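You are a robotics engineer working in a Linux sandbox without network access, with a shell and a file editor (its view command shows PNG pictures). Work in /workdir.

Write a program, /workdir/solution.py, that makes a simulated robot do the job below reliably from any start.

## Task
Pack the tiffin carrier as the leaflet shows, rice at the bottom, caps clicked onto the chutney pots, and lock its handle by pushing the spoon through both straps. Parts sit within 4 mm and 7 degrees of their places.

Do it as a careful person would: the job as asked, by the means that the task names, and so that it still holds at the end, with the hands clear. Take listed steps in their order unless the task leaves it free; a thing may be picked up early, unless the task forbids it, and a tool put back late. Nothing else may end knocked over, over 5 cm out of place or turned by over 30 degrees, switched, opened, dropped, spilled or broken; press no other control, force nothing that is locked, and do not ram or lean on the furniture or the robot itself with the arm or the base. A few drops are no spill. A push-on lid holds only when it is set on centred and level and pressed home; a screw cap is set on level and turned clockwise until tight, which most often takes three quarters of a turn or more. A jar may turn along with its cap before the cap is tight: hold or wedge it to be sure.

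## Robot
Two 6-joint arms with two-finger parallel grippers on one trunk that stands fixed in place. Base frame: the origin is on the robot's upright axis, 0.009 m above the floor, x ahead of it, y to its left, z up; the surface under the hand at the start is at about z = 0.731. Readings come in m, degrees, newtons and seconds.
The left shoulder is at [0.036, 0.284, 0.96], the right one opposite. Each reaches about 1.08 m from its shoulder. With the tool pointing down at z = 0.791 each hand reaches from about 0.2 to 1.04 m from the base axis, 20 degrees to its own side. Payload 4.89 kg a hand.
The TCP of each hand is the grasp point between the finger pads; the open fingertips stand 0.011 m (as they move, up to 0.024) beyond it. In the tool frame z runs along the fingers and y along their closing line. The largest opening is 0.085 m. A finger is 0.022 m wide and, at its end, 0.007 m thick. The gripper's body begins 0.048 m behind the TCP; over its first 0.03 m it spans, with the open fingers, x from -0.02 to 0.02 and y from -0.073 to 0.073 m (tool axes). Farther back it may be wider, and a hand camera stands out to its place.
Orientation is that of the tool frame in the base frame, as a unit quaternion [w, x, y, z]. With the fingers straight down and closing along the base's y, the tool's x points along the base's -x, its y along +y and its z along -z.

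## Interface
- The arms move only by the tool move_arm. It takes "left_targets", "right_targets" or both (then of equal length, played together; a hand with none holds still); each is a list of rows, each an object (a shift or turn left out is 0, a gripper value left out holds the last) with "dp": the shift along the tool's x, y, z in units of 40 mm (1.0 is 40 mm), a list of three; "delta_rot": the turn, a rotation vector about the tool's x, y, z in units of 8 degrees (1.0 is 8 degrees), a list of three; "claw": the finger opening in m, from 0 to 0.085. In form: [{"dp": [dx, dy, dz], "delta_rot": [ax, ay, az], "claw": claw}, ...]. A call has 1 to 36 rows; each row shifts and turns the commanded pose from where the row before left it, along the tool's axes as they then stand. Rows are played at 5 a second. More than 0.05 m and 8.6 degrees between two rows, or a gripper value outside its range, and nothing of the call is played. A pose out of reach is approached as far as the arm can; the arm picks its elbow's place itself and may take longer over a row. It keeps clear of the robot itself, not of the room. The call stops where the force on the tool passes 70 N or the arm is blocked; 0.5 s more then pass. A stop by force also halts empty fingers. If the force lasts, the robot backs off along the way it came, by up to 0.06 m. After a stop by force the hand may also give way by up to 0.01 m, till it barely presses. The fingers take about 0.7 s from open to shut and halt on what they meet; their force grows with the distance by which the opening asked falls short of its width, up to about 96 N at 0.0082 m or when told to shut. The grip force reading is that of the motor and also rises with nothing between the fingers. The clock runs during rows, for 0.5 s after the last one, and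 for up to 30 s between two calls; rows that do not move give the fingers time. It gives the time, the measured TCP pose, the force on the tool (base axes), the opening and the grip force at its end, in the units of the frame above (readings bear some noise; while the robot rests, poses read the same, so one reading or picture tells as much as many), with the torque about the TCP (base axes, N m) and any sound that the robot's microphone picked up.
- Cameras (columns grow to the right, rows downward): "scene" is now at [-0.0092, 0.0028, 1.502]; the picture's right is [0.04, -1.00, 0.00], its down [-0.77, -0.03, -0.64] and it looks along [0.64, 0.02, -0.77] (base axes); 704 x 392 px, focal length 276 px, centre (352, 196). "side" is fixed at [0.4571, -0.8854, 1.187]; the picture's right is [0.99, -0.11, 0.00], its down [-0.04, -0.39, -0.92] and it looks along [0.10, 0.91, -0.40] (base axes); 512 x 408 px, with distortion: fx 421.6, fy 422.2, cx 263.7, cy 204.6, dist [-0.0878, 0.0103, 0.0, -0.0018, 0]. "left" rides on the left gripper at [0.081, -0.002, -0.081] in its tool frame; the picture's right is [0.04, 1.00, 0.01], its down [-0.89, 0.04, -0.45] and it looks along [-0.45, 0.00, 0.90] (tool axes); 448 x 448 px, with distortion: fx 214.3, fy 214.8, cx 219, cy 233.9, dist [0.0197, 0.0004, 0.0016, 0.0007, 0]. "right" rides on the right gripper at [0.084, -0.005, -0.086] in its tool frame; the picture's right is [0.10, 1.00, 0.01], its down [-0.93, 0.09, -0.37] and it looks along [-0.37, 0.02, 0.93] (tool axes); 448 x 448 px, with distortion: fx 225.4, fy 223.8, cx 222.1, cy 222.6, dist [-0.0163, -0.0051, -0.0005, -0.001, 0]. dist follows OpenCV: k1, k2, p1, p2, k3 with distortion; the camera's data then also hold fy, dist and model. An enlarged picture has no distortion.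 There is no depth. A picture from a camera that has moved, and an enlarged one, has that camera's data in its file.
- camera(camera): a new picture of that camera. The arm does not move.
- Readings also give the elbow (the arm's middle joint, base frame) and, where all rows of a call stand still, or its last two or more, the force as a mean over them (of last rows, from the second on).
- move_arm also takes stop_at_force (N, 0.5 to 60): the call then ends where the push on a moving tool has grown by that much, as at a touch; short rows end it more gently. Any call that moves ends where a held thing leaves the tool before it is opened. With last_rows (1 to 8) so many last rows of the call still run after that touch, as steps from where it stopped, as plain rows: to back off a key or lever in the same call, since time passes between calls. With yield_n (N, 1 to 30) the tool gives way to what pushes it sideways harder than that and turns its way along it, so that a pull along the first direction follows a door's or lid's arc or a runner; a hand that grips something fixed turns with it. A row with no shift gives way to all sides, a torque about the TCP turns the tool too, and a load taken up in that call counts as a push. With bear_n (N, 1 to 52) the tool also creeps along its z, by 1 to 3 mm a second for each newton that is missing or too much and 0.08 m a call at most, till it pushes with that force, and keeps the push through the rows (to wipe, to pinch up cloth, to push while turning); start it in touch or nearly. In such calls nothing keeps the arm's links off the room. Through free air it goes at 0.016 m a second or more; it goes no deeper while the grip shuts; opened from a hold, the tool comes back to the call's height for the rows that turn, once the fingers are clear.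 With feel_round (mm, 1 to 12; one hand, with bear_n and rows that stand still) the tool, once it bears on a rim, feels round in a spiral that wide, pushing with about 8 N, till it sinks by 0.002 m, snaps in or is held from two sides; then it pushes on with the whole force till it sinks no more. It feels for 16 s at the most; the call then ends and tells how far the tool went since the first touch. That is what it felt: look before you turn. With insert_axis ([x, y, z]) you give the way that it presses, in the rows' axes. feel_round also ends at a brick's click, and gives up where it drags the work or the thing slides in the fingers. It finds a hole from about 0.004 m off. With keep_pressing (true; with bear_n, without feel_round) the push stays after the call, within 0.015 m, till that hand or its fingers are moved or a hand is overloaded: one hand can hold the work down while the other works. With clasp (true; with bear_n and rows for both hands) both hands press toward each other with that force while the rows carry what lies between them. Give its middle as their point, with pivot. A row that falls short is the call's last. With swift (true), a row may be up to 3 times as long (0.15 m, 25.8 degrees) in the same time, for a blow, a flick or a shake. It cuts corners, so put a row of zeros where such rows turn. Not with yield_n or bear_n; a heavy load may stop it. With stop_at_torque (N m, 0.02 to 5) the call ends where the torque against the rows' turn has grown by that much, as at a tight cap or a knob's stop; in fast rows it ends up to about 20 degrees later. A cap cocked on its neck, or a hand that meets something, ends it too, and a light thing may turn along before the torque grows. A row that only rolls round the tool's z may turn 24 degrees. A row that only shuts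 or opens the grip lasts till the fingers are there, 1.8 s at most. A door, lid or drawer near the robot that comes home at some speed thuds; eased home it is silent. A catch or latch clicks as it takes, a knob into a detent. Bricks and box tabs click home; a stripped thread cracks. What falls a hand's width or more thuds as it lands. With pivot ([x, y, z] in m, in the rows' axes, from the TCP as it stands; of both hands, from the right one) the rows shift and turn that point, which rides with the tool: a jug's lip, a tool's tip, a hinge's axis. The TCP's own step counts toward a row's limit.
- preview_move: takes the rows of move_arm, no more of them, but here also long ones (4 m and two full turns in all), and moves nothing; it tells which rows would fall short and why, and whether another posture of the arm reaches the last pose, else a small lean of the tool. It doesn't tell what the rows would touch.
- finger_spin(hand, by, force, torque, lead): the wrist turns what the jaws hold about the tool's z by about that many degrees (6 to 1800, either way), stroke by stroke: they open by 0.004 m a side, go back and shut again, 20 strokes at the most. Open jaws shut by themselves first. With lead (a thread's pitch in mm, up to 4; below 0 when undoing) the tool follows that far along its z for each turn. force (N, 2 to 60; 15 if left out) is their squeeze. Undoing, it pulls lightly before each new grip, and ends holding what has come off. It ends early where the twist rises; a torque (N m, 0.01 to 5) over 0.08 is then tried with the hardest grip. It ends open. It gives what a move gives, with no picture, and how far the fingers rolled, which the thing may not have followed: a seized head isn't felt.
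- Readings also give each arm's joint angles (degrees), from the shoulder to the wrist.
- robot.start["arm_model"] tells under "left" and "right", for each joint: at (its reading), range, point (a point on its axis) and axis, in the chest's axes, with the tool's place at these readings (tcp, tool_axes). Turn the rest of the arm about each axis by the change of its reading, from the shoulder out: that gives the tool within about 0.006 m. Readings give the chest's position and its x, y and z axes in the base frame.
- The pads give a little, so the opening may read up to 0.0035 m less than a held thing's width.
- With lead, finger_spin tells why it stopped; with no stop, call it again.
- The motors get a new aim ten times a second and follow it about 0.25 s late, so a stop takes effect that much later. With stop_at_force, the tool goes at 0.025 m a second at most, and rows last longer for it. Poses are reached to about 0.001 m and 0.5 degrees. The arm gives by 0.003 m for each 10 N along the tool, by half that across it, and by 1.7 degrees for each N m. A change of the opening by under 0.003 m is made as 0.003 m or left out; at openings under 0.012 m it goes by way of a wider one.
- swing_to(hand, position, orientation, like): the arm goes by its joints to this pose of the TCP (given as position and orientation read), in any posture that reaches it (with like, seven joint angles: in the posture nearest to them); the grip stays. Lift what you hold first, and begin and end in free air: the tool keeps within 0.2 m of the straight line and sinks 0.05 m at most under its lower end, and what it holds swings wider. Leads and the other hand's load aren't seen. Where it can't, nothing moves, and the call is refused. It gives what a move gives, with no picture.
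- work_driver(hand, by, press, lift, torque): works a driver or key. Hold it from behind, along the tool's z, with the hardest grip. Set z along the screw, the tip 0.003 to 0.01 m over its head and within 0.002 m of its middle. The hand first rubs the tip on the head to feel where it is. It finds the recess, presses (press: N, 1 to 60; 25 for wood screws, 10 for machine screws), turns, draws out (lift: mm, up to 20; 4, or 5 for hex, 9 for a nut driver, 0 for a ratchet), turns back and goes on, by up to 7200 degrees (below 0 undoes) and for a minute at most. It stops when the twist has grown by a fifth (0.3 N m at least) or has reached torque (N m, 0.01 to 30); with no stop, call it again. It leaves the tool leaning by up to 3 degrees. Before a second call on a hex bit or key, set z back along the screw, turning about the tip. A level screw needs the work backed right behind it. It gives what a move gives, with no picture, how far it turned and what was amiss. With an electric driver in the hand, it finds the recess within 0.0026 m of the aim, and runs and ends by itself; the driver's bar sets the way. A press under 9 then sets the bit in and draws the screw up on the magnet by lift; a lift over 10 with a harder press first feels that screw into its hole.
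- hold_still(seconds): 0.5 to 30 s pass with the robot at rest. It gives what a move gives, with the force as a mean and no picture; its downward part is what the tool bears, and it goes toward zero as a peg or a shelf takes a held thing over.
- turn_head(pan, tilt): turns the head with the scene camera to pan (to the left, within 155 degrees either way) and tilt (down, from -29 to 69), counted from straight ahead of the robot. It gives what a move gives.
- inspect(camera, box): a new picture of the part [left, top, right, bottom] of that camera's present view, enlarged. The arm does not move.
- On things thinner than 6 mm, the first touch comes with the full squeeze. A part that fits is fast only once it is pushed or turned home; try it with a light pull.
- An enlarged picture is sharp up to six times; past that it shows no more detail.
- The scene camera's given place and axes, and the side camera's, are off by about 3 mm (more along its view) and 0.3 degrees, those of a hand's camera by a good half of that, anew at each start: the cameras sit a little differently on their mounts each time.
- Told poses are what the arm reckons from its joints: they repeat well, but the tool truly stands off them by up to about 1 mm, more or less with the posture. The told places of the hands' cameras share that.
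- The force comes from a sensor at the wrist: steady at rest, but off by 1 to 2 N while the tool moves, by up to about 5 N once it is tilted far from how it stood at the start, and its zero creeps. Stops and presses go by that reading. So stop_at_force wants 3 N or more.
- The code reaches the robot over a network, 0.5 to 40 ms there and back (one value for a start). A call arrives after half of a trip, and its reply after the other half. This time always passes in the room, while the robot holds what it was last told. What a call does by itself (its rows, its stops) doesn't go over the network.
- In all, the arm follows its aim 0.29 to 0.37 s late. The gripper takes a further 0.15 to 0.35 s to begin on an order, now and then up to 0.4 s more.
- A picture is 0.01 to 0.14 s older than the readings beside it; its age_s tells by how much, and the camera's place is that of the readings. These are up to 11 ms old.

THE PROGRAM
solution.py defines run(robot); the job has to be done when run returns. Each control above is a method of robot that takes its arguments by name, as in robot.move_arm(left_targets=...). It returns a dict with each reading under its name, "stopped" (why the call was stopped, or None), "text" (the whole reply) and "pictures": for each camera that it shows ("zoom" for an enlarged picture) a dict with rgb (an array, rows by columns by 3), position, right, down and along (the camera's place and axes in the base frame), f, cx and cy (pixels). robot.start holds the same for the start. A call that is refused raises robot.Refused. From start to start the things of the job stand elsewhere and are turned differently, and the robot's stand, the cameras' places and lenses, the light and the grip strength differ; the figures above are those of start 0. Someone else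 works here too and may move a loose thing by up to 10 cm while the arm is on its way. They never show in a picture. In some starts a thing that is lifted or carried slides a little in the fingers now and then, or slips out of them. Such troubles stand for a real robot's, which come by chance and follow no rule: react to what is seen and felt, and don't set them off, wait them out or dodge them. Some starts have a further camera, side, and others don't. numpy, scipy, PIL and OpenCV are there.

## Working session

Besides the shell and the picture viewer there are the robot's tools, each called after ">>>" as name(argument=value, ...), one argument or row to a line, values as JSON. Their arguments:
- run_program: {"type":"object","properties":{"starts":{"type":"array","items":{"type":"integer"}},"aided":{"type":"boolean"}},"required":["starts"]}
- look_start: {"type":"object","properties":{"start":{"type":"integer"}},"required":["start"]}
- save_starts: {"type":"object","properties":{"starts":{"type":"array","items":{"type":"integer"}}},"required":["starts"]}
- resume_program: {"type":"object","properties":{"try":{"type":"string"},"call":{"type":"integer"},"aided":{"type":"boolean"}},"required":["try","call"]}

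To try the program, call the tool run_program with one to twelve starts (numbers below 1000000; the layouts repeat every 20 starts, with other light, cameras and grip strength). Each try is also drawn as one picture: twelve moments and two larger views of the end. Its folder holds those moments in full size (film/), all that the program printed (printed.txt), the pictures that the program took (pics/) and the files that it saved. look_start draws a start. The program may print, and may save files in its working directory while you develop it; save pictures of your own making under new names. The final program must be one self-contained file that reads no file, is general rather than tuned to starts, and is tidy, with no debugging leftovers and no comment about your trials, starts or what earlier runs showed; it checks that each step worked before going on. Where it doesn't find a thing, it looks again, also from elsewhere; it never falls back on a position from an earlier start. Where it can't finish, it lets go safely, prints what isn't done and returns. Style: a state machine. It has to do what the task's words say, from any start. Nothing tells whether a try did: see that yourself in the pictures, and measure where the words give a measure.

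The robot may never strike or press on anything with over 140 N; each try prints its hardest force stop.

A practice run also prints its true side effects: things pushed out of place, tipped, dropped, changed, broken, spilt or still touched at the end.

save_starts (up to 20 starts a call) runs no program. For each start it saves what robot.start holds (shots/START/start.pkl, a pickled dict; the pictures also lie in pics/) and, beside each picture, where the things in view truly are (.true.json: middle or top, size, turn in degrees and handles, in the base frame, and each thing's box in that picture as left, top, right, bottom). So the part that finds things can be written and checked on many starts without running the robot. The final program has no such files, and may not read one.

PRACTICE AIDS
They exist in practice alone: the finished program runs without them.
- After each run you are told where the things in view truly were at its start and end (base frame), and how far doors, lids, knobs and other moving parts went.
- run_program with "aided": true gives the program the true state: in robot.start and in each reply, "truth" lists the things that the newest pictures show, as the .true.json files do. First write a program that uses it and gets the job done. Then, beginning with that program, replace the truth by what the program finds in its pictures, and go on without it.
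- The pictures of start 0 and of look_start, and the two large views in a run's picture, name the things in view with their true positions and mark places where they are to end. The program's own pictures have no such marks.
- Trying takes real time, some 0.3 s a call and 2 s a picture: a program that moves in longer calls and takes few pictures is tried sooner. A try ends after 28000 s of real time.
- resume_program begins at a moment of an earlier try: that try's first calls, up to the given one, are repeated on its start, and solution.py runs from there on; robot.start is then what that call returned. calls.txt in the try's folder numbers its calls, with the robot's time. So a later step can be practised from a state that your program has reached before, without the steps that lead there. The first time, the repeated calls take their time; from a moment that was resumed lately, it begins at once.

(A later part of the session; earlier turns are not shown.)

```bash
cd /workdir && sed -n 1,420p src/i_job.py
```

```text
# ----------------------------------------------------------------------------------------------------- the job

class State(Enum):
    SURVEY = auto()
    CALIBRATE = auto()
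    CHOOSE = auto()
    SEARCH = auto()
    LOOK = auto()
    PLAN = auto()
    TAKE = auto()
    AIM = auto()
    PLACE = auto()
    THREAD = auto()
    SET_ASIDE = auto()
    PRESS = auto()
    CHECK = auto()
    RECOVER = auto()
    FINISH = auto()


class Grip(Enum):
    GOOD = auto()
    POOR = "it has shifted in the fingers"
    LOST = "it slipped out of the fingers"


SURFACE_GUESS = 740.0
TROUBLES_A_STEP = 12
DODGES = np.r_[circle(0, 0, 1), circle(1.5, 0, 4), circle(2.8, 0, 8)]   # where to try next when a part catches
SPOON_LEGS = (138, 3.5), (24, 20), (0, 3.5)     # how far the spoon has yet to go after each push, and its speed
CALIBRATION_VIEWS = [((0, 0, 1), 270, 0), ((-0.5, 0, 1), 290, 0), ((0, -0.5, 1), 300, -90), ((0.35, 0, 1), 290, -45),
                     ((0, 0.5, 1), 300, 0), ((-0.2, 0, 1), 280, 90), ((0, 0, 1), 430, 45)]


class Packer:
    """The state machine. Each state is the method of its name, which returns the next state or raises Trouble."""

    def __init__(self, robot):
        self.robot = robot
        self.head = Camera(robot, "scene")
        self.arms = [Arm(robot, "left"), Arm(robot, "right")]
        self.bench = None
        self.packed = {}        # the parts in place, by the name of their step
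        self.troubles = 0       # in the present step
        self.part = None        # the part at work,
        self.seat = None        # where it is going,
        self.visit = None       # how the hand gets to it or to its seat,
        self.held = None        # and its pose in the tool frame while it is gripped
        self.way_out = []       # the poses that lead the hand back to the safe height

    def run(self, state=State.SURVEY):
        while state:
            try:
                state = getattr(self, state.name.lower())()
            except (Trouble, self.robot.Refused) as trouble:
                print(f"{self.step.name if self.step else 'end'}: {trouble}")
                self.troubles += 1
                state = state is not State.FINISH and (State.RECOVER if self.troubles < TROUBLES_A_STEP else State.FINISH)
        undone = [step.name for step in STEPS if step.name not in self.packed]
        print("Not done: " + ", ".join(undone) if undone else "The tiffin carrier is packed and locked.")

    # ---- states

    def survey(self):
        """Finds the frame, the leaflet and the loose parts roughly, from afar."""
        for arm in self.arms:
            arm.move(arm.parking)
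        for eye, y in product([self.head] + self.arms, (0, 250, -250)):
            sights = [(eye.view(middle, 180), middle, (170, 200)) for middle in lattice((520, 800), y, SURFACE_GUESS)]
            frame = best_of(find for sight, scale in product(sights, span(0.9, 1.16, 0.02))
                            for find in recognise(FRAME, *sight, scale))
            if frame:
                break
        else:
            raise Trouble("the frame is nowhere to be seen")
        self.bench = bench = Bench(frame.pose, frame.scale)
        behind = bench.board @ (0, -170, 0)
        leaflet = best_of(recognise(LEAFLET, self.head.view(behind, 230), behind, (100, 170), 1.0))
        bench.parts.append(Part(LEAFLET, leaflet.pose if leaflet else Pose(behind), loose=False))
        self.move_in()
        bench.notice(self.head_sights())
        return State.CALIBRATE

    def calibrate(self):
        """Learns how each hand's camera sits, and the size of the parts, from views round a tin."""
        bench, scales, frame_views = self.bench, [], []
        for arm in self.arms:
            self.use(arm)
            tins = [part for part in bench.loose() if part.kind in TINS]
            if not tins:
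                raise Trouble("no tin is to be seen")
            tin = min(tins, key=lambda part: apart(part.pose.p, arm.shoulder))
            views = [self.views(self.middle(tin), 95, [direction], distance, yaw)[0]
                     for direction, distance, yaw in CALIBRATION_VIEWS]
            found = measure_mount(views, tin.pose, bench.scale)
            if found.quality < 0.5:
                raise Trouble(f"the views of the {arm.name} camera don't agree")
            arm.camera.correction = arm.camera.correction @ found.correction
            scales.append(found.scale)
            bench.anchor(Pose((*bench.board.p[:2], found.pose.p[2]), bench.board.axes), np.mean(scales))
            frame_views += self.stereo(Part(FRAME, bench.board.raised(60)), 130)
        found = measure(FRAME, frame_views, bench.board, bench.scale, 30)
        if found.quality < 0.4:
            raise Trouble("the frame isn't where it seemed to be")
        bench.anchor(found.pose, bench.scale)
        self.move_in()
        self.packed["frame"] = bench.frame
        return State.CHOOSE

    def choose(self):
        if not self.step:
            return State.FINISH
        parts = self.bench.loose(self.step.kind)
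        if not parts:
            return State.SEARCH
        self.part = min(parts, key=lambda part: (not self.bench.in_carrier(part.pose.p), part.tries))
        self.part.tries += 1
        return State.LOOK

    def search(self):
        """Looks for a missing part with the head's camera, then with the hands' cameras all over the bench."""
        bench = self.bench
        self.travel(self.arm.parking)
        bench.notice(self.head_sights())
        for x, y in product((400, 150, -150, -400), (-150, 30, 210)):
            if bench.loose(self.step.kind):
                break
            self.use(self.arms[x < 0])
            middle = bench.board @ (x, y, 0)
            bench.notice([(self.views(middle, 200, [UP], 400)[0], middle, (140, 170))])
        if not bench.loose(self.step.kind):
            raise Trouble("it is nowhere to be seen")
        return State.CHOOSE

    def look(self):
        """Measures the part and its neighbours."""
        bench, part = self.bench, self.part
        self.use(self.arms[bool(bench.aside(part.pose.p) < 0) or part.kind is SPOON])
        if part.kind.small and bench.in_carrier(part.pose.p):
            self.look_into_carrier()
        views = self.stereo(part, part.kind.radius / 2 + 100)
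        bench.notice([(view, np.r_[part.pose.p[:2], bench.board.p[2]], (120, 120)) for view in views])
        for other in bench.loose():
            if apart(other.pose.p, part.pose.p) < other.kind.radius / 2 + part.kind.radius / 2 + 85:
                if bench.in_carrier(other.pose.p):
                    guess = other.pose.raised(self.true_seat().p[2] - other.pose.p[2])
                    found = measure(other.kind.on_any_ground, views, guess, bench.scale, seated=True)
                else:
                    found = measure(other.kind, views, other.pose, bench.scale)
                likely = other is part or abs(found.pose.p[2] - other.pose.p[2]) < 16
                likely = likely and bench.vacant(found.pose.p, other) and not mistaken(other.kind, views, found)
                if found.quality > 0.45 and likely:
                    other.pose = found.pose
                elif other is part:
                    bench.parts.remove(part)
        if part not in bench.parts:
            raise Trouble("it isn't where it was last seen")
        return self.accept() if self.sits_right() else State.PLAN

    def plan(self):
        """Chooses hand and grip, or both hands for a tin. What no grip gets to its seat goes to a free spot first."""
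        bench, part = self.bench, self.part
        pairs = [self.arms, self.arms[::-1]] if part.kind in TINS else []
        singles = [(arm, None) for arm in self.arms if arm.side * bench.aside(part.pose.p) > -200]
        for self.seat, teams in product([self.true_seat()] + bench.free_spots(part), (pairs, singles)):
            visits = {arm: visit for arm, helper in teams if (visit := plan_take(arm, bench, part, self.seat, helper))}
            if visits:
                self.use(min(visits, key=lambda arm: visits[arm].cost + 0.15 * (arm is not self.arm)))
                self.visit = visits[self.arm]
                return State.TAKE
        raise Trouble("no hand can get at it")

    def take(self):
        arm, part, scale = self.arm, self.part, self.bench.scale
        grip = part.pose.inverse() @ self.visit.goal
        part.grasps += (self.visit.goal,)
        opening = HOLDS[part.kind].width * scale + OPEN_TO_TAKE
        for helper, offset in self.visit.helpers.items():
            arm.join(helper, offset, self.visit.top, opening)
        self.approach(self.visit, opening)
        view = arm.view(self.middle(part), part.kind.radius * scale + 15)
        found = fit(part.kind, [view], part.pose, scale, (1, 1, 1, 0, 0, 0.5 * bool(part.kind.period)))
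        if found.quality < 0.4:
            raise Trouble("it has moved")
        part.pose = found.pose
        part.home = part.home or part.pose
        goal = part.pose @ grip
        arm.settle(goal.moved(0.7 * LIFT))
        if arm.feel(goal, 4, speed=12, near=3) > 3:
            raise Trouble("the fingers met something")
        self.close_on(HOLDS[part.kind])
        error = arm.pose.inverse() @ goal
        self.held = turn(y=error.rotation[1]).moved(error.p * (1, 0, 1)) @ grip.inverse()
        if part.kind is SPOON and part.pose.p[2] > self.bench.board.p[2] + TIN_HEIGHT:
            self.way_out = [pose.moved(part.pose.axes[:, 0] * SPOON_STROKE * scale) for pose in (goal, self.way_out[1])]
        if arm.feel(self.way_out[0], 9 if part.kind in TINS else 5, speed=25):
            self.let_go(OPEN_TO_TAKE)
            self.way_out = [aloft(arm, self.bench, arm.goal)]
            raise Trouble("it doesn't come free")
        self.way_out.pop(0)
        self.measure_load()
        self.withdraw()
        return State.AIM if self.bench.in_carrier(self.seat.p) else State.SET_ASIDE

    def aim(self):
        """Measures the seat with the hand turned as it will be there, so that the camera's errors cancel."""
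        arm, bench = self.arm, self.bench
        if not self.find_way_in():
            return State.SET_ASIDE
        base = self.packed[self.step.base]
        base = Part(STRAPS, base.pose) if self.part.kind is HANDLE else base
        tool = Pose(axes=self.visit.goal.axes)
        ahead, views = np.arcsin(tool.axes[2, 0]) / (5 if self.part.kind is SPOON else 2) + 0.05, []
        for side in (0.25, -0.25):
            back = tool @ unit(np.array([np.sin(ahead), side, -np.cos(ahead)]))
            pose = tool.moved(self.middle(base) + 200 * back) @ Pose(-arm.camera.mount.p)
            pose = pose.moved(back * (aloft(arm, bench, pose, self.load).p[2] - pose.p[2]) / back[2])
            self.travel(arm.drawn_in(aloft(arm, bench, pose, self.load)), rest=2)
            views.append(arm.view(self.middle(base), 125 if base.kind is FRAME else base.kind.radius * 1.2 + 20))
        self.measure_load()
        self.remeasure(base, views)
        if not self.find_way_in():
            return State.SET_ASIDE
        return State.THREAD if self.part.kind is SPOON else State.PLACE

    def place(self):
        arm, hold = self.arm, HOLDS[self.part.kind]
        self.approach(self.visit)
        arm.settle(self.visit.hover)
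        self.land(self.visit, hold)
        self.part.pose = self.visit.rest.levelled()
        self.let_go(hold.play)
        self.withdraw()
        return State.CHECK

    def thread(self):
        """Pushes the spoon through one strap after the other, lined up before each with the head's camera."""
        arm, seat, scale = self.arm, self.seat, self.bench.scale
        self.approach(self.visit)
        neck, misses = shift(x=58 * scale), 0
        for _ in range(30):
            to_go = self.measure_spoon()
            if abs(to_go) < 1.3:
                self.part.pose = seat
                self.let_go(HOLDS[SPOON].play)
                self.withdraw()
                return State.CHECK
            aside, up, _ = DODGES[misses % len(DODGES)] / 2.7
            aim = seat @ neck @ turn(0, up, aside) @ neck.inverse() @ self.held.inverse()
            stop, speed = next(leg for leg in SPOON_LEGS if leg[0] < max(to_go - 5, 1))
            back = scale * seat.axes[:, 0]
            arm.settle(aim.moved(to_go * back))
            self.way_out[0] = aim.moved(SPOON_STROKE * back)
            if not arm.try_move(aim.moved(stop * back), speed=speed, stop_at_force=3):
                arm.move(arm.goal.moved(5 * back), speed=20, rest=2)
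                misses += 1
        raise Trouble("it doesn't go through the straps")

    def set_aside(self):
        self.put_down()
        raise Trouble("it was set aside for a better grip")

    def check(self):
        """Looks whether the part sits where the leaflet has it."""
        part, scale = self.part, self.bench.scale
        views = self.look_into_carrier() if part.kind.small else self.close_ups(part)
        if part.kind is SPOON:
            self.remeasure(self.packed["handle"], views)
        found = measure(part.kind.on_any_ground, views, self.true_seat(), scale, 12, twist=6, seated=True)
        if found.quality < 0.4 or mistaken(part.kind, views, found):
            raise Trouble("it isn't to be seen in its place")
        part.pose = found.pose
        if not self.sits_right():
            raise Trouble("it doesn't sit right")
        return self.accept()

    def press(self):
        """Presses a cap with the fingertips, harder and harder, until it clicks."""
        for arm in sorted(self.arms, key=lambda arm: arm is not self.arm):
            if visit := plan_press(arm, self.bench, self.part):
                break
        else:
            raise Trouble("no hand can press it")
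        self.use(arm)
        self.approach(visit, 0)
        arm.feel(visit.goal.raised(-4), 3, speed=7, near=8)
        for force in (20, 35, 52):
            if not self.clicked:
                arm.play([{}] * 10, bear_n=force)
        arm.catch_up()
        if not self.clicked:
            raise Trouble("it didn't click")
        self.tick_off()
        self.withdraw()
        self.look_into_carrier()
        return State.CHOOSE

    def recover(self):
        """Brings the hand back to the safe height, and goes on with the part or looks for it anew."""
        grip = self.get_clear()
        if not self.packed:
            return State.SURVEY
        if not self.held:
            return State.CHOOSE
        return State.AIM if grip is Grip.GOOD and self.troubles % 3 else State.SET_ASIDE

    def finish(self):
        """Sets down what is still held, and takes the hand away."""
        self.get_clear()
        if self.held:
            self.put_down()
        self.travel(self.arm.parking)

    # ---- what is being done

    @property
    def step(self):
        """The next step. A part that already lies in the carrier goes to the nearest of its kind's free seats."""
        undone, part = [step for step in STEPS if step.name not in self.packed], self.part
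        if undone and part and part.loose and part.kind is undone[0].kind and self.bench.in_carrier(part.pose.p):
            return min((step for step in undone if step.kind is part.kind),
                       key=lambda step: apart(self.true_seat(step).p, part.pose.p))
        return undone[0] if undone else None

    @property
    def load(self):
        return self.held @ (self.bench.scale * self.part.kind.solid)

    def middle(self, part):
        return part.pose @ (UP * part.kind.level * self.bench.scale)

    def true_seat(self, step=None):
        step = step or self.step
        return self.packed[step.base].pose.levelled() @ Pose(step.seat.p * self.bench.scale, step.seat.axes)

    @property
    def clicked(self):
        return any(arm.clicked for arm in self.arms)

    def sits_right(self):
        if self.part.kind is CAP and self.clicked and self.bench.in_carrier(self.part.pose.p):
            return True
        error = self.true_seat().inverse() @ self.part.pose
        return np.linalg.norm(error.p) < 4 and error.tilt < (7 if self.part.kind.small else 2)

    def accept(self):
        return State.PRESS if self.part.kind is CAP else self.tick_off()

    def find_way_in(self):
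        self.seat = self.true_seat()
        self.visit = plan_release(self.arm, self.bench, self.part, self.seat, self.held.inverse())
        return self.visit

    def tick_off(self):
        self.part.loose = False
        self.packed[self.step.name] = self.part
        self.troubles = 0
        for arm in self.arms:
            arm.clicked = False
        return State.CHOOSE

    # ---- seeing

    def head_sights(self):
        middles = self.bench.board @ lattice((370, 0, -370), (-130, 170), 0)
        return [(self.head.view(middle, 180), middle, (170, 210)) for middle in middles]

    def views(self, point, radius, directions, distance=300, yaw=None):
        views = []
        for pose in vantages(self.arm, self.bench, point, directions, distance, yaw):
            self.travel(pose, rest=2)
            views.append(self.arm.view(point, radius))
        return views

    def stereo(self, part, radius, spread=0.28):
        """Two views from above, past the carrier's sides; after each trouble from somewhat elsewhere."""
        point, board = self.middle(part), self.bench.board
        outward = board.axes[:, 0] if self.bench.in_carrier(point) else point - board.p
        outward = part.pose.axes[:, 0] if part.kind is SPOON else outward
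        change = (0, 25, -25)[self.troubles % 3]
        across = turn(z=change) @ (spread * unit(np.cross(UP, outward)))
        return self.views(point, radius, [UP + across, UP - across], 260, self.arm.yaw(self.arm.goal) + 2 * change)

    def close_ups(self, part):
        return self.stereo(part, part.kind.radius * self.bench.scale + 15, spread=0.2 if part.kind.small or part.kind in TINS else 0.28)

    def look_into_carrier(self):
        """Views of the top tin, which is measured anew in them."""
        tin = [part for part in self.packed.values() if part.kind in TINS][-1]
        views = self.close_ups(tin)
        self.remeasure(tin, views)
        return views

    def remeasure(self, part, views):
        """Brings a part of the carrier, and what lies in it, up to date: the stack shifts a little as it grows."""
        scale, frame = self.bench.scale, self.bench.frame
        kind = SEATED_HANDLE if part.kind is HANDLE else part.kind.on_any_ground
        guesses = [part.pose]
        if kind is not STRAPS:
            guesses.append(triangulate(kind, views, part.pose, scale, 12, height_known=True))
        slack = 3, 3, {FRAME: 0, STRAPS: 0, SEATED_HANDLE: 0.2}.get(kind, 3), 0, 0, 1.5 * bool(kind.period)
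        found = refit(kind, views, guesses, scale, slack)
        if found.quality < 0.3:
            raise Trouble(f"the {part.kind.name} isn't to be seen in its place")
        for content in self.bench.contents(part):
            content.pose = found.pose @ part.pose.inverse() @ content.pose
        part.pose = found.pose
        if kind in TINS:
            centred = Pose((*part.pose.p[:2], frame.pose.p[2]), part.pose.axes)
            found = refit(STRAPS, views, [frame.pose, centred], scale, (2, 1, 0, 0, 0, 1))
        if kind in (*TINS, STRAPS) and found.quality > 0.5:
            frame.pose = found.pose

    def judge_grip(self):
        """Sees how the part sits in the fingers, if it still does. The grip on soft food is too light to go by."""
        arm, kind, scale = self.arm, self.part.kind, self.bench.scale
        view = arm.view(arm.pose @ self.held @ (UP * kind.level * scale), 1.3 * kind.radius * scale + 5)
```

```bash
cd /workdir && sed -n 420,560p src/i_job.py
```

```text
        view = arm.view(arm.pose @ self.held @ (UP * kind.level * scale), 1.3 * kind.radius * scale + 5)
        found = measure_held(kind, [view], arm.pose, self.held, scale)
        if found.quality > 0.58:
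            self.held = arm.pose.inverse() @ found.pose
        if not (found.quality > 0.45 and HOLDS[kind].soft or arm.pinches()):
            return Grip.LOST
        return Grip.GOOD if found.quality > 0.35 and arm.spans(HOLDS[kind].width * scale) else Grip.POOR

    def measure_spoon(self):
        """Sees how the spoon lies against the handle; returns how far it has yet to go."""
        arm, scale = self.arm, self.bench.scale
        if not arm.pinches():
            raise Trouble(Grip.LOST.value)
        view = self.head.view(self.seat @ (70, 0, 0), 115)
        found = sight_spoon(view, self.packed["handle"].pose, arm.pose @ self.held, scale)
        held = arm.pose.inverse() @ found.pose
        if found.quality > 0.45 and np.linalg.norm(held @ (BOWL_AT * scale, 0, 0) - PADS.p) < 20:
            self.held = held
        return (self.seat.inverse() @ arm.pose @ self.held).p[0] / scale

    def measure_load(self):
        if (grip := self.judge_grip()) is not Grip.GOOD:
            raise Trouble(grip.value)

    # ---- moving

    def move_in(self):
        """Tells the arms where the bench is, and parks them beside the carrier."""
        board = self.bench.board
        for arm in self.arms:
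            beside, arm.neighbour = board @ lattice((330 * arm.side, -330 * arm.side), board.p[0] - 420, 440)
            arm.board, arm.parking = board, down().moved(beside)
            arm.move(arm.parking)

    def use(self, arm):
        if arm is not self.arm:
            self.travel(self.arm.parking)
            self.arm = arm

    def travel(self, pose, **options):
        self.arm.travel(pose, 140 if self.held else 200, **options)

    def approach(self, visit, opening=None):
        self.travel(visit.top, opening=opening)
        self.way_out = [visit.top]
        self.arm.move(visit.hover, speed=100, rest=2)
        self.way_out = [visit.hover, visit.top]

    def withdraw(self):
        while self.way_out:
            self.arm.move(self.way_out[0], speed=50 if len(self.way_out) > 1 else 120)
            self.way_out.pop(0)
        if not self.held:
            self.arm.part_ways()

    def close_on(self, hold):
        """Closes in two goes, as fast fingers dent.

        Jaws that are sent a millimetre past their first touch press hard, so soft food is felt for in small steps.
        """
        width = hold.width * self.bench.scale
        for tighter in 0.2 * self.part.slips + 0.35 * np.arange(10 if hold.soft else 1):
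            opening = width - hold.squeeze - tighter
            if width > 12:
                self.arm.claw(max(opening + 3.2, width + 1.3 - tighter))
            self.arm.claw(opening)
            if self.arm.pinches() and self.arm.spans(width):
                return
        self.arm.claw(width + OPEN_TO_TAKE)
        raise Trouble("the fingers didn't get hold of it")

    def let_go(self, play):
        """Opens no wider than need be, so that the pads guide what drops."""
        self.held = None
        for wider in (0, 3):
            self.arm.claw(HOLDS[self.part.kind].width * self.bench.scale + play + wider)
            if self.arm.squeeze < 1.2:
                break

    def land(self, visit, hold):
        """Feels the way into the seat, making up for what the part slides in the fingers.

        Where the part catches on an edge, it tries again a little to the side.
        """
        arm, back = self.arm, unit(visit.way)
        across = unit(np.cross(back, (1, 0, 0)))
        dodges = DODGES @ [across, np.cross(back, across), back]
        aim, load, misses = visit.goal, self.load, 0
        for _ in dodges:
            self.measure_load()
            if np.linalg.norm(self.load - load, axis=1).max() > 2:
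                aim, load, misses = visit.rest @ self.held.inverse(), self.load, 0
                if np.linalg.norm((aim.inverse() @ visit.goal).rotation) > 4:
                    raise Trouble("it has turned in the fingers")
            goal = aim.moved(dodges[misses])
            arm.move(goal.moved(back * (back @ (arm.goal.p - goal.p))), speed=20)
            short = arm.feel(goal.moved(-hold.beyond * back), 4, speed=7, near=hold.near + hold.beyond) - hold.beyond
            if hold.beyond and not arm.touched:
                raise Trouble("it finds nothing to rest on")
            if short < hold.near:
                return
            arm.move(goal.moved((short + 3) * back), speed=20, rest=2)
            misses += 1
        raise Trouble("it doesn't go into its place")

    def put_down(self):
        """Sets the part on a free spot, feeling all the way down, as it may hang lower than it should."""
        arm, bench, part = self.arm, self.bench, self.part
        visits = (plan_release(arm, bench, part, spot, self.held.inverse()) for spot in bench.free_spots(part))
        visit = next(filter(None, visits), None)
        if not visit:
            raise Trouble("there is no room to set it down")
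        self.travel(visit.top)
        self.way_out = [visit.top]
        if not arm.feel(visit.goal.raised(20), 4, speed=25):
            arm.feel(visit.goal.raised(-HOLDS[part.kind].beyond), 4, speed=7, near=12)
        part.pose = visit.rest.levelled()
        self.let_go(HOLDS[part.kind].play)
        self.withdraw()

    def get_clear(self):
        """Withdraws the hand, and tells how it holds the part, if it held it."""
        grip = self.held and self.judge_grip()
        if grip is Grip.LOST:
            fallen = (self.arm.pose @ self.held).levelled()
            level = self.true_seat() if self.bench.in_carrier(fallen.p) else self.bench.board
            self.part.pose = fallen.raised(level.p[2] - fallen.p[2])
            self.part.slips += 1
            self.let_go(HOLDS[self.part.kind].play)
        self.withdraw()
        return grip


def run(robot):
    Packer(robot).run()
```

```bash
cd /workdir && cat src/d_parts.py
```

```text
# ------------------------------------------------------------------------------------------------------- parts

TIN_RADIUS, TIN_HEIGHT, TIN_WALL, TIN_FLOOR, TIN_PITCH = 63.6, 47.0, 1.25, 4.5, 43.0
FRAME_FLOOR, STRAP_AT, STRAP_TOP, SLOT_SILL, HANDLE_SEAT = 3.3, 67.6, 172.6, 155.3, 150.0
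BOARD_HEIGHT, DIVIDER_TOP, LINER_TOP, POT_HEIGHT, LID_HEIGHT, BOWL_AT = 11.3, 14.0, 12.5, 27.0, 18.0, 78.0


@dataclass
class Outline:
    """Edge points with their tangents.

    Seen from the eye, the part's own colour lies left of an outer edge (sense 1), right of an inner edge (-1), and
    on either side of an edge of sense 0.
    """
    points: np.ndarray
    tangents: np.ndarray
    sense: np.ndarray

    def __add__(self, other):
        return Outline(np.r_[self.points, other.points], np.r_[self.tangents, other.tangents],
                       np.r_[self.sense, other.sense])

    def __getitem__(self, which):
        return Outline(self.points[which], self.tangents[which], self.sense[which])

    def placed(self, pose, scale=1.0):
        return Outline(pose @ (scale * self.points), self.tangents @ pose.axes.T, self.sense)

    def both_ends(self):
        return self + self.placed(turn(z=180))

    def inner(self):
        return Outline(self.points, self.tangents, -self.sense)

    def either_side(self):
        return Outline(self.points, self.tangents, 0 * self.sense)


def trace(corners, spacing=2.0, closed=False):
    corners = np.array(corners, float)
    if closed:
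        corners = np.r_[corners, corners[:1]]
    sides = np.diff(corners, axis=0)
    marks = np.r_[0, np.cumsum(np.linalg.norm(sides, axis=1))]
    count = int(marks[-1] / spacing) + 1
    along = (np.arange(count) + 0.5) * marks[-1] / count
    side = np.searchsorted(marks, along) - 1
    tangents = unit(sides[side])
    return Outline(corners[side] + tangents * (along - marks[side])[:, None], tangents, np.ones(count))


def flat(corners, z, spacing=2.0, closed=False):
    return trace([(x, y, z) for x, y in corners], spacing, closed)


def ring(radius, z, spacing=2.0):
    return trace(circle(radius, z, 180), spacing, closed=True)


def silhouette(points, eye, spacing=1.5):
    """The outline of the convex solid that the points span."""
    toward = unit(eye - points.mean(axis=0))
    right = unit(np.cross((0, 1, 0), toward))
    seen = (points - eye) @ np.c_[right, np.cross(toward, right)] / ((eye - points) @ toward)[:, None]
    return trace(points[cv2.convexHull(np.float32(1000 * seen), returnPoints=False)[:, 0]], spacing, closed=True)


def sighted(points, eye, z):
    """Where the lines of sight to some points pass a height."""
    rays = eye - points
    return points[:, :2] + rays[:, :2] * (z - points[:, 2:]) / rays[:, 2:]


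def revolved(profile):
    return np.vstack([circle(radius, z, 60) for radius, z in profile])


def rim(radius, wall, z, spacing):
    return ring(radius, z, spacing) + ring(radius - wall, z, spacing).inner()


TIN_RIM = rim(TIN_RADIUS, TIN_WALL, TIN_HEIGHT, 3.5)
LUG_TOP = flat([(65.5, -1.45), (74.3, -1.45), (74.3, 1.45), (65.5, 1.45)], 0, 1.2)
LUG_BODY = lattice((62, 74.3), (-1.45, 1.45), (-9.8, 0))
LUG_PLACES = [turn(z=yaw) @ shift(0, y, TIN_HEIGHT - 9.8) for yaw, y in product((0, 180), (-10.8, 10.8))]


def tin_outline(eye):
    outline = TIN_RIM
    for place in LUG_PLACES:
        sides = silhouette(LUG_BODY, place.inverse() @ eye).either_side()
        lug = (LUG_TOP + sides[(sides.points[:, 2] < -0.5) & (sides.points[:, 0] > 65)]).placed(place)
        outline += lug[apart(sighted(lug.points, eye, TIN_HEIGHT), 0) > TIN_RADIUS + 1]
    return outline


def strap_outline(eye, lowest, spacing):
    faces = STRAP_AT + np.array([-1.4, 1.4])
    corners = np.r_[lattice(faces, (-8.25, 8.25), (lowest, STRAP_TOP - 7.8)), lattice(faces, (-3.5, 3.5), STRAP_TOP)]
    strap = silhouette(corners, eye, spacing).either_side()
    return strap[strap.points[:, 2] > lowest + 1]


def straps_outline(eye, lowest=SLOT_SILL - 6, spacing=0.8):
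    half_turn = turn(z=180)
    return strap_outline(eye, lowest, spacing) + strap_outline(half_turn @ eye, lowest, spacing).placed(half_turn)


def frame_outline(eye):
    floor = ring(61.6, FRAME_FLOOR, 3)
    chock = flat([(64, -9.5), (72, -9.5), (72, 9.5), (64, 9.5)], 5.7)
    chocks = (chock.placed(turn(z=45)) + chock.placed(turn(z=-45))).both_ends()
    return floor[np.abs(floor.points[:, 1]) > 10] + chocks + straps_outline(eye, FRAME_FLOOR, 4)


def leaflet_outline(eye):
    return trace([(40, 209, 50), (0, 209, -8), (0, -209, -8), (40, -209, 50)], 4)


IDLI_BODY = revolved([(14, 0), (19.6, 2.8), (22.1, 6), (22.95, 11.7), (22.4, 13.8), (20.4, 16.1), (16.3, 18.7), (9, 21)])
CAP_BODY = revolved([(24.4, 0), (24.4, 9.8), (23.4, 11)])
LADDU_BALL = revolved([(14.4, 11.8), (15.2, 15), (14.8, 18.5), (11.55, 26.5), (7.4, 30.5), (3, 31.8)])


def pot_outline(eye):
    return rim(21.6, 1.0, POT_HEIGHT, 1.5)


def lid_outline(eye):
    return ring(64, 5.5, 3) + ring(23, LID_HEIGHT).either_side()


def handle_outline(eye):
    """The plate and its slots, as far as the grip above them doesn't hide them."""
    end = flat([(20, -12.25), (73.6, -12.25), (73.6, 12.25), (20, 12.25)], 4.0)
    slot = flat([(65.35, -9), (69.85, -9), (69.85, 9), (65.35, 9)], 4.0, 1.2, closed=True).inner()
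    plate = (end + slot).both_ends()
    return plate[np.any(np.abs(sighted(plate.points, eye, 48)) > (33, 9.5), axis=1)]


def lower_edge(eye, ends, half_width, z):
    """The lower edge of a bar's side, if the eye is far enough to that side to make it out."""
    edge = flat([(x, np.copysign(half_width, eye[1])) for x in ends], z, 3).either_side()
    return edge if abs(eye[1]) > 0.6 * eye[2] else edge[:0]


def seated_handle_outline(eye):
    tips = straps_outline(eye + HANDLE_SEAT * UP, HANDLE_SEAT + 4).placed(shift(z=-HANDLE_SEAT))
    return handle_outline(eye).either_side() + tips + lower_edge(eye, (-73.6, 73.6), 12.25, 0)


def spoon_outline(eye):
    stem = flat([(55, 4.25), (-92, 4.25)], 5.3, 3) + flat([(-92, -4.25), (55, -4.25)], 5.3, 3)
    tip = trace([(-92, 4.25, 5.3), (-99, 2, 4.6), (-99, -2, 4.6), (-92, -4.25, 5.3)], 0.4)
    bowl = trace(circle(1, 5.1, 60) * (20.7, 14.4, 1) + (BOWL_AT, 0, 0), 1.2, closed=True)
    return stem + tip + bowl[bowl.points[:, 0] > 58] + lower_edge(eye, (-90, 55), 4.25, 3)


def span(low, high, spacing=6.0):
    return np.linspace(low, high, int((high - low) / spacing) + 2)


def disc(radius, z):
    points = lattice(span(-radius, radius), span(-radius, radius), z)
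    return np.r_[points[apart(points, 0) < radius], ring(radius, z, 4).points]


def tin_solid(filling):
    rings = [(TIN_RADIUS - TIN_WALL / 2, z) for z in span(5, TIN_HEIGHT, 10)]
    return np.vstack([disc(60, filling)] + [ring(radius, z, 4).points for radius, z in rings] +
                     [lattice((-74, -69, 69, 74), (-12, 12), (28, 37))])


FRAME_SOLID = np.r_[disc(72, 5.7), lattice((-69, -66.2, 66.2, 69), span(-8.25, 8.25), span(0, STRAP_TOP))]
LEAFLET_SOLID = turn(y=-56).moved((-10, 0, -10)) @ lattice(span(0, 320, 10), span(-218, 218, 10), 0)
HANDLE_SOLID = np.vstack([lattice(span(-x, x), (-y, y), z)
                          for x, y, z in ((73.6, 12.3, 5), (46, 12, 18), (39, 10, 32), (31, 8, 44), (31, 8, 55))])
SPOON_SOLID = np.r_[spoon_outline(UP).points, lattice((-76, 34), span(-15, 15), 2)]
BOARD_SOLID = lattice(span(-375, 375), span(-95, 224), 0)

PALE, WARM, BLUE = np.array([0.25, 0.3, 0.45]), np.array([0.6, 0.1, -0.7]), np.array([-0.6, 0.0, 0.6])


@dataclass(eq=False)
class Kind:
    """What the parts of one sort have in common."""
    name: str
    outline: callable           # its edges as seen from a point
    solid: np.ndarray           # points on its surface, for keeping clear of it
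    radius: float
    level: float                # the height of its outline
    period: int = 0             # the turn after which it looks the same, 0 if it is round
    yaws: range = range(1)      # the turns to try when spotting it
    tint: np.ndarray = field(default_factory=lambda: PALE)

    def seen(self, pose, scale, eye):
        return self.outline(pose.inverse() @ eye / scale).placed(pose, scale)

    @property
    def small(self):
        return self.radius < 30

    @property
    def plain(self):
        """The kind without the details that are too small to spot it by."""
        return ANY_TIN if self in TINS else self

    @property
    def light_or_dark(self):
        return replace(self, outline=lambda eye: self.outline(eye).either_side())

    @property
    def on_any_ground(self):
        """The kind as it is sought in front of steel or paper, where a pale part may be the darker one."""
        return self.light_or_dark if self in (IDLI, LID, HANDLE, SPOON) else self


LEAFLET = Kind("leaflet", leaflet_outline, LEAFLET_SOLID, 209, 0, 360, range(-24, 25, 2))
FRAME = Kind("frame", frame_outline, FRAME_SOLID, 72, FRAME_FLOOR, 180, range(60, 121, 3))
STRAPS = Kind("straps", straps_outline, FRAME_SOLID, 72, SLOT_SILL, 180)
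ANY_TIN = Kind("tin", lambda eye: TIN_RIM, TIN_RIM.points, 74, TIN_HEIGHT)
RICE_TIN = Kind("rice tin", tin_outline, tin_solid(32.6), 74, TIN_HEIGHT, 180)
QUARTERED_TIN = Kind("quartered tin", tin_outline, tin_solid(DIVIDER_TOP), 74, TIN_HEIGHT, 180)
GREEN_TIN = Kind("green tin", tin_outline, tin_solid(LINER_TOP), 74, TIN_HEIGHT, 180)
LID = Kind("lid", lid_outline, np.r_[disc(64, 6.5), disc(40, 9.5), disc(23, LID_HEIGHT)], 64, 5.5)
HANDLE = Kind("handle", handle_outline, HANDLE_SOLID, 75, 4, 180, range(0, 180, 4))
SEATED_HANDLE = Kind("seated handle", seated_handle_outline, HANDLE_SOLID, 75, 4, 180, range(0, 180, 4))
SPOON = Kind("spoon", spoon_outline, SPOON_SOLID, 99, 5, 360, range(0, 360, 3))
CAP = Kind("cap", partial(silhouette, CAP_BODY), CAP_BODY, 24.5, 5.5, tint=BLUE)
POT = Kind("pot", pot_outline, revolved([(21.5, z) for z in (3, 11, 19, POT_HEIGHT)]), 21.5, POT_HEIGHT)
IDLI = Kind("idli", partial(silhouette, IDLI_BODY), IDLI_BODY, 23, 10.5)
LADDU = Kind("laddu", partial(silhouette, LADDU_BALL), LADDU_BALL, 16, 18, tint=WARM)
TINS = RICE_TIN, QUARTERED_TIN, GREEN_TIN
```

```bash
cd /workdir && cat src/e_sight.py
```

```text
# --------------------------------------------------------------------------------------- finding and measuring

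@dataclass
class Fit:
    """A part's pose and size, and the share of its visible outline that lies on edges in the pictures."""
    pose: Pose
    scale: float
    quality: float
    correction: Pose


# How far from the outline edges are sought, in each round of a fit.
CLOSE_REACHES, REACHES, WIDE_REACHES = (1.2, 1, 0.6), (3, 2, 1, 0.6), (4, 3, 2, 1, 1, 0.6)


def best_of(fits):
    return max(fits, key=attrgetter("quality"), default=None)


def nearest_edges(view, outline, tint, reach):
    """For each outline point: the direction across the edge, the way to the best edge, and that edge's strength."""
    across = unit(np.cross(outline.tangents, view.pose.p - outline.points))
    step = view.pixel_size(outline.points.mean(axis=0))
    count = max(2, int(reach / step) + 1)
    offsets = np.arange(-count - 2, count + 3)
    line = outline.points[:, None] + across[:, None] * (offsets * step)[:, None]
    profile = sum(view.sample(view.tones, line + outline.tangents[:, None] * step * k) for k in (-1.5, 0, 1.5)) / 3
    fall = (profile[:, :-2] - profile[:, 2:]) / 2
    sense = outline.sense[:, None]
    strength = np.where(sense, sense * (fall @ tint), np.sqrt((fall ** 2).mean(axis=2)))
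    before, here, after = strength[:, :-2], strength[:, 1:-1], strength[:, 2:]
    merit = np.where((here >= before) & (here > after), here, 0) * np.exp(-0.5 * (offsets[2:-2] / count) ** 2)
    best = np.arange(len(merit)), merit.argmax(axis=1)
    fraction = 0.5 * (after - before)[best] / np.maximum((2 * here - before - after)[best], 1e-6)
    return across, (offsets[2:-2][best[1]] + np.clip(fraction, -0.5, 0.5)) * step, here[best] * (merit[best] > 0)


def fit(kind, views, guess, scale, slack, reaches=REACHES, pivot=None):
    """Lays a part's outline onto the edges in the views.

    The slack says how far each unknown may be off: shift and turn in the pivot's axes, then, where given, the
    scale, and shift and turn of the camera on its mount.
    """
    pivot, views = pivot or guess, [copy(view) for view in views]
    slack = np.r_[slack, np.zeros(13 - len(slack))]
    found, gone = Fit(guess, scale, 0.0, Pose()), np.zeros(13)
    for reach in reaches:
        middle = (found.pose @ guess.inverse() @ pivot).p
        slopes, errors, strengths = [], [], []
        for view in views:
            whole = kind.seen(found.pose, found.scale, view.pose.p)
            outline = whole[view.shows(whole.points)]
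            if len(outline.points) < 8:
                continue
            across, error, strength = nearest_edges(view, outline, kind.tint, reach)
            levers, rays = outline.points - middle, outline.points - view.pose.p
            slopes.append(np.c_[across @ pivot.axes, np.radians(np.cross(levers, across)) @ pivot.axes,
                                np.sum((outline.points - found.pose.p) * across, axis=1),
                                -across @ view.pose.axes, -np.radians(np.cross(rays, across)) @ view.pose.axes])
            errors.append(error)
            strengths.append(strength)
        if not slopes:
            return Fit(guess, scale, 0.0, Pose())
        slopes, errors = np.vstack(slopes) * slack, np.concatenate(errors)
        trust = np.clip(np.concatenate(strengths) / 4 - 0.25, 0, 1)
        change = np.zeros(13)
        for spread in np.geomspace(reach, max(reach / 4, 0.2), 8):
            weighted = slopes.T * 2 * trust / (1 + ((errors - slopes @ change) / spread) ** 2) ** 2
            change = np.linalg.solve(weighted @ slopes + np.eye(13), weighted @ errors - gone)
        gone += change
        borne = np.exp(-2 * (errors - slopes @ change) ** 2) * (trust > 0.1)
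        quality = borne.sum() / max(len(borne), 0.4 * len(whole.points))
        change *= slack
        about = Pose(middle, pivot.axes)
        pose = about @ turn(*change[3:6]).moved(change[:3]) @ about.inverse() @ found.pose
        nudge = turn(*change[10:]).moved(change[7:10])
        for view in views:
            view.pose = view.pose @ nudge
        found = Fit(pose, found.scale * (1 + change[6]), quality, found.correction @ nudge)
    return found


def refit(kind, views, guesses, scale, slack):
    """The best fit from several guesses. A fit has to be the better the further it lies from the first guess."""
    def merit(found):
        change = guesses[0].inverse() @ found.pose
        return found.quality - 0.02 * (np.linalg.norm(change.p) + abs(change.yaw))
    close = fit(kind, views, guesses[0], scale, slack, CLOSE_REACHES)
    return max([close] + [fit(kind, views, guess, scale, slack) for guess in guesses], key=merit)


def spot(kind, view, around, extent, scale, yaws=(0,), cell=1.5, most=1):
    """Slides a part's outline over the level plane round a pose; gives the best (score, pose) pairs."""
    margin = int(1.3 * kind.radius * scale / cell) + 3
    xs, ys = (cell * np.arange(-int(half / cell) - margin, int(half / cell) + margin + 1) for half in extent)
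    middle = around.p + UP * kind.level * scale
    plane = (middle + lattice(xs, ys, 0)).reshape(len(xs), len(ys), 3)
    blur = 0.4 * cell / view.pixel_size(middle)
    plan = view.sample(cv2.GaussianBlur(view.tones @ np.float32(kind.tint), (0, 0), blur), plane)
    rise = np.tensordot((1, 1j), np.gradient(cv2.GaussianBlur(plan, (0, 0), 0.7)), 1)
    rise *= view.shows(plane) / np.hypot(np.abs(rise), 4)
    scores = []
    for yaw in yaws:
        outline = kind.seen(around @ turn(z=yaw), scale, view.pose.p)
        outline = outline[outline.sense == outline.sense.max()]
        power = 1 if outline.sense[0] else 2    # squaring a direction drops its sign
        rays = outline.points - view.pose.p
        inward = unit(np.cross(outline.tangents, rays)[:, :2])
        cells = (view.pose.p + rays * (middle - view.pose.p)[2] / rays[:, 2:] - middle)[:, :2] / cell
        cells = np.rint(cells - outline.sense[0] * inward / 2).astype(int) + margin
        stencil = np.zeros((2 * margin + 1,) * 2, complex)
        np.add.at(stencil, tuple(np.clip(cells, 0, 2 * margin).T), (inward @ (1, 1j)) ** power / len(rays))
        scores.append(sum(cv2.matchTemplate(np.float32(half(rise ** power)), np.float32(half(stencil)), cv2.TM_CCORR)
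                          for half in (np.real, np.imag)))
    best, turned = np.max(scores, axis=0), np.argmax(scores, axis=0)
    peaks = np.argwhere(best == cv2.dilate(best, np.ones((int(20 / cell) | 1,) * 2)))
    peaks = peaks[np.argsort(-best[tuple(peaks.T)])[:most]]
    return [(float(best[i, j]), around.moved((xs[i + margin], ys[j + margin], 0)) @ turn(z=yaws[turned[i, j]]))
            for i, j in peaks]


def support(kind, views, scale, pose):
    """How well a part's outline at a pose is borne out by the views, from 0 to 1."""
    borne = [np.zeros(1)]
    for view in views:
        outline = kind.seen(pose, scale, view.pose.p)
        _, error, strength = nearest_edges(view, outline, kind.tint, 1.2)
        borne.append((np.clip(strength / 6, 0, 1) * np.exp(-error ** 2))[view.shows(outline.points)])
    return np.concatenate(borne).mean()


def triangulate(kind, views, guess, scale, extent, height_known=False):
    """Spots a part near a guess in each view and puts it where the lines of sight meet."""
    guess, lift = guess.levelled(), UP * kind.level * scale
    yaws = range(-6, 7) if len(kind.yaws) > 1 else (0,)
    weights = np.diag([1e-3, 1e-3, 1e3 if height_known else 1e-3])
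    total = weights @ (guess.p + lift)
    for view in views:
        _, pose = spot(kind.plain, view, guess, (extent, extent), scale, yaws, 1.0)[0]
        ray = unit(pose.p + lift - view.pose.p)
        weights += np.eye(3) - np.outer(ray, ray)
        total += view.pose.p - ray * (ray @ view.pose.p)
    return Pose(np.linalg.solve(weights, total) - lift, pose.axes)


def measure_mount(views, tin, scale):
    """Fits the size of a tin, and how the camera sits on the hand, to views from all round that tin."""
    slack, reaches = (8, 8, 8, 0, 0, 0, 0.03, 2, 2, 2, 0.2, 0.2, 0.2), (6, 4, 3, 2, 1, 0.6, 0.6)
    return best_of(fit(ANY_TIN, views, triangulate(ANY_TIN, views, tin, size, 30), size, slack, reaches)
                   for size in scale * span(0.95, 1.05, 0.026))


def measure(kind, views, guess, scale, extent=25, twist=90, seated=False):
    """The pose of a part near a guess.

    It counts as level, and if it should be seated as at the height guessed, unless the views clearly say otherwise.
    """
    fits, spin = [], 3 * bool(kind.period)
    for height_known in (True, False) if seated else (False,):
        pose = triangulate(kind, views, guess, scale, extent, height_known)
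        if kind in TINS:
            turned = (pose @ turn(z=yaw) for yaw in span(-twist, twist, 1.5))
            pose = max(turned, key=partial(support, kind, views, scale))
        guesses, rise = ([guess, pose], 0.2) if height_known else ([pose], 5)
        fits.append(refit(kind, views, guesses, scale, (5, 5, rise, 0, 0, spin)))
    lowest = guess.p[2] - 3 if seated else -np.inf
    if fits[-1].pose.p[2] < lowest:
        fits, pose = fits[:1], fits[0].pose
    best = fits[-1] if fits[-1].quality > fits[0].quality + 0.1 else fits[0]
    if kind in (FRAME, LADDU):
        return best
    middle = shift(z=kind.level * scale)
    starts = [pose @ middle @ turn(*lean) for lean in (circle(20, 0, 4) if kind.small else [(0, 0)])]
    slack = 5, 5, 5, 15 * (kind.name != SPOON.name), 15, spin     # the spoon is too narrow to show a roll
    tilted = best_of(fit(kind, views, start @ middle.inverse(), scale, slack, WIDE_REACHES, start) for start in starts)
    margin = 0.06 + 0.07 * kind.small + 0.07 * seated
    return tilted if tilted.quality > best_of(fits).quality + margin and tilted.pose.p[2] > lowest else best


def measure_held(kind, views, tool, held, scale):
    """The pose of a part in the fingers, where it may have slid or turned between the pads."""
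    sought = kind.light_or_dark if kind in TINS else kind.on_any_ground
    slides = [shift(x=5), shift(x=-5), shift(z=5), shift(z=-5)]
    slides += [turn(y=angle) for angle in (6, -6, 14, -14) if kind not in (IDLI, LADDU)]
    slid, doubt = [PADS @ slide @ PADS.inverse() @ held for slide in slides], 0.12
    if kind in TINS:    # a tin slides along its wall
        slid = [held.raised(z) @ turn(z=yaw) for z, yaw in product((0, 5), (0, 3, -3, 6, -6, 9, -9))][1:]
        axes, slack, doubt = tool.axes, (1, 0.1, 2, 1.5, 1.5, 2), 0.03
    elif kind.small:    # one view tells little about its distance
        axes, slack = views[0].pose.axes, (1.5, 1.5, 0.25, 1.5 * (kind in (POT, CAP)))
    else:
        axes, slack = (tool @ held).axes, (1, 1, 0.1 if kind is SPOON else 1, 1.5, 1.5, 2 * bool(kind.period))
    fits, merits = [], []
    for pose, reaches in [(held, CLOSE_REACHES)] + [(pose, WIDE_REACHES) for pose in [held] + slid]:
        start = tool @ pose
        found = fit(sought, views, start, scale, slack, reaches, Pose(tool @ PADS.p, axes))
        fits.append(found)
        merits.append(found.quality - doubt * (np.linalg.norm(found.pose.p - start.p) / 4 + (pose is not held)))
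    return fits[np.argmax(merits)]


def sight_spoon(view, handle, spoon, scale):
    """The spoon as seen from the side. The view is laid onto the handle first, so that its errors cancel."""
    found = best_of(fit(SEATED_HANDLE, [view], pose, scale, (3, 3, 0, 0, 0, 1))
                    for _, pose in spot(SEATED_HANDLE, view, handle, (22, 22), scale, cell=1.0, most=4))
    if found.quality < 0.45:
        return Fit(spoon, scale, 0.0, Pose())
    view.pose = handle @ found.pose.inverse() @ view.pose
    bowl, kind = shift(x=BOWL_AT * scale), SPOON.on_any_ground
    guesses = [spoon @ bowl @ turn(y=pitch).raised(z) @ bowl.inverse()
               for z, pitch in product(span(-6, 6, 1.6), span(-8, 8, 0.7))]
    guesses.sort(key=partial(support, kind, [view], scale), reverse=True)
    return best_of(refit(kind, [view], [guess @ shift(x) for x in (0, 4, -4)], scale, (3, 0, 3, 0, 2))
                   for guess in guesses[:6])


@dataclass
class Look:
    """A part's face in a picture: its colour, how much brighter it is than its surroundings, and how broken up."""
    warmth: float
    green: float
    contrast: float
    roughness: float


def look_of(kind, view, pose, scale):
    rings = np.array([circle(kind.radius * share, kind.level, 48) for share in (0.2, 0.4, 0.5, 0.6, 1.25)])
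    tones = view.sample(view.tones, pose @ (scale * rings))
    light = tones[:4].mean(axis=2)
    red, green, blue = np.moveaxis(tones[:4], 2, 0) / light
    return Look(np.median(red - blue), np.percentile(green - np.maximum(red, blue), 75),
                light.mean() / np.median(tones[4]), 10 * np.abs(np.diff(light[2:], 2)).mean() / light.mean())


# How many parts there are of each kind, the least score of their outline, and their look. The larger come first.
SIGNS = {
    LEAFLET: (1, 0.60, lambda look: True),
    FRAME: (1, 0.70, lambda look: look.roughness < 0.3),
    LID: (1, 0.72, lambda look: look.roughness < 0.17),
    RICE_TIN: (1, 0.45, lambda look: look.warmth > 0.22 and look.roughness > 0.3),
    GREEN_TIN: (1, 0.45, lambda look: look.green > 0.075),
    QUARTERED_TIN: (1, 0.45, lambda look: look.warmth <= 0.22 and look.green <= 0.075 and look.roughness >= 0.17),
    SPOON: (1, 0.75, lambda look: True),
    HANDLE: (1, 0.65, lambda look: True),
    CAP: (2, 0.35, lambda look: look.warmth < -0.15),
    POT: (2, 0.50, lambda look: look.warmth > 0.15 and look.green < -0.07),
    LADDU: (2, 0.60, lambda look: look.warmth > 0.3),
    IDLI: (4, 0.33, lambda look: abs(look.warmth) <= 0.15 and look.contrast > 1.3 and look.roughness < 0.25),
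}


def mistaken(kind, views, found):
    """Whether an open tin was taken for the lid, whose outline it has."""
    return kind is LID and all(look_of(LID, view, found.pose, found.scale).roughness > 0.5 for view in views)


def recognise(kind, view, around, extent, scale):
    """A fit for all that looks like a part of a kind, on the level plane round a point."""
    count, least, suits = SIGNS[kind]
    cell = 4 if kind is LEAFLET else 2.5 if len(kind.yaws) > 1 else 1.5
    for score, pose in spot(kind.plain, view, Pose(around), extent, scale, kind.yaws, cell, 4 * count):
        if score > least and suits(look_of(kind, view, pose, scale)):
            found = fit(kind.plain, [view], pose, scale, (4, 4, 0, 0, 0, 3 * bool(kind.plain.period), 0.03))
            found.quality = (score + found.quality) / 2
            if found.quality > least:
                yield found
```

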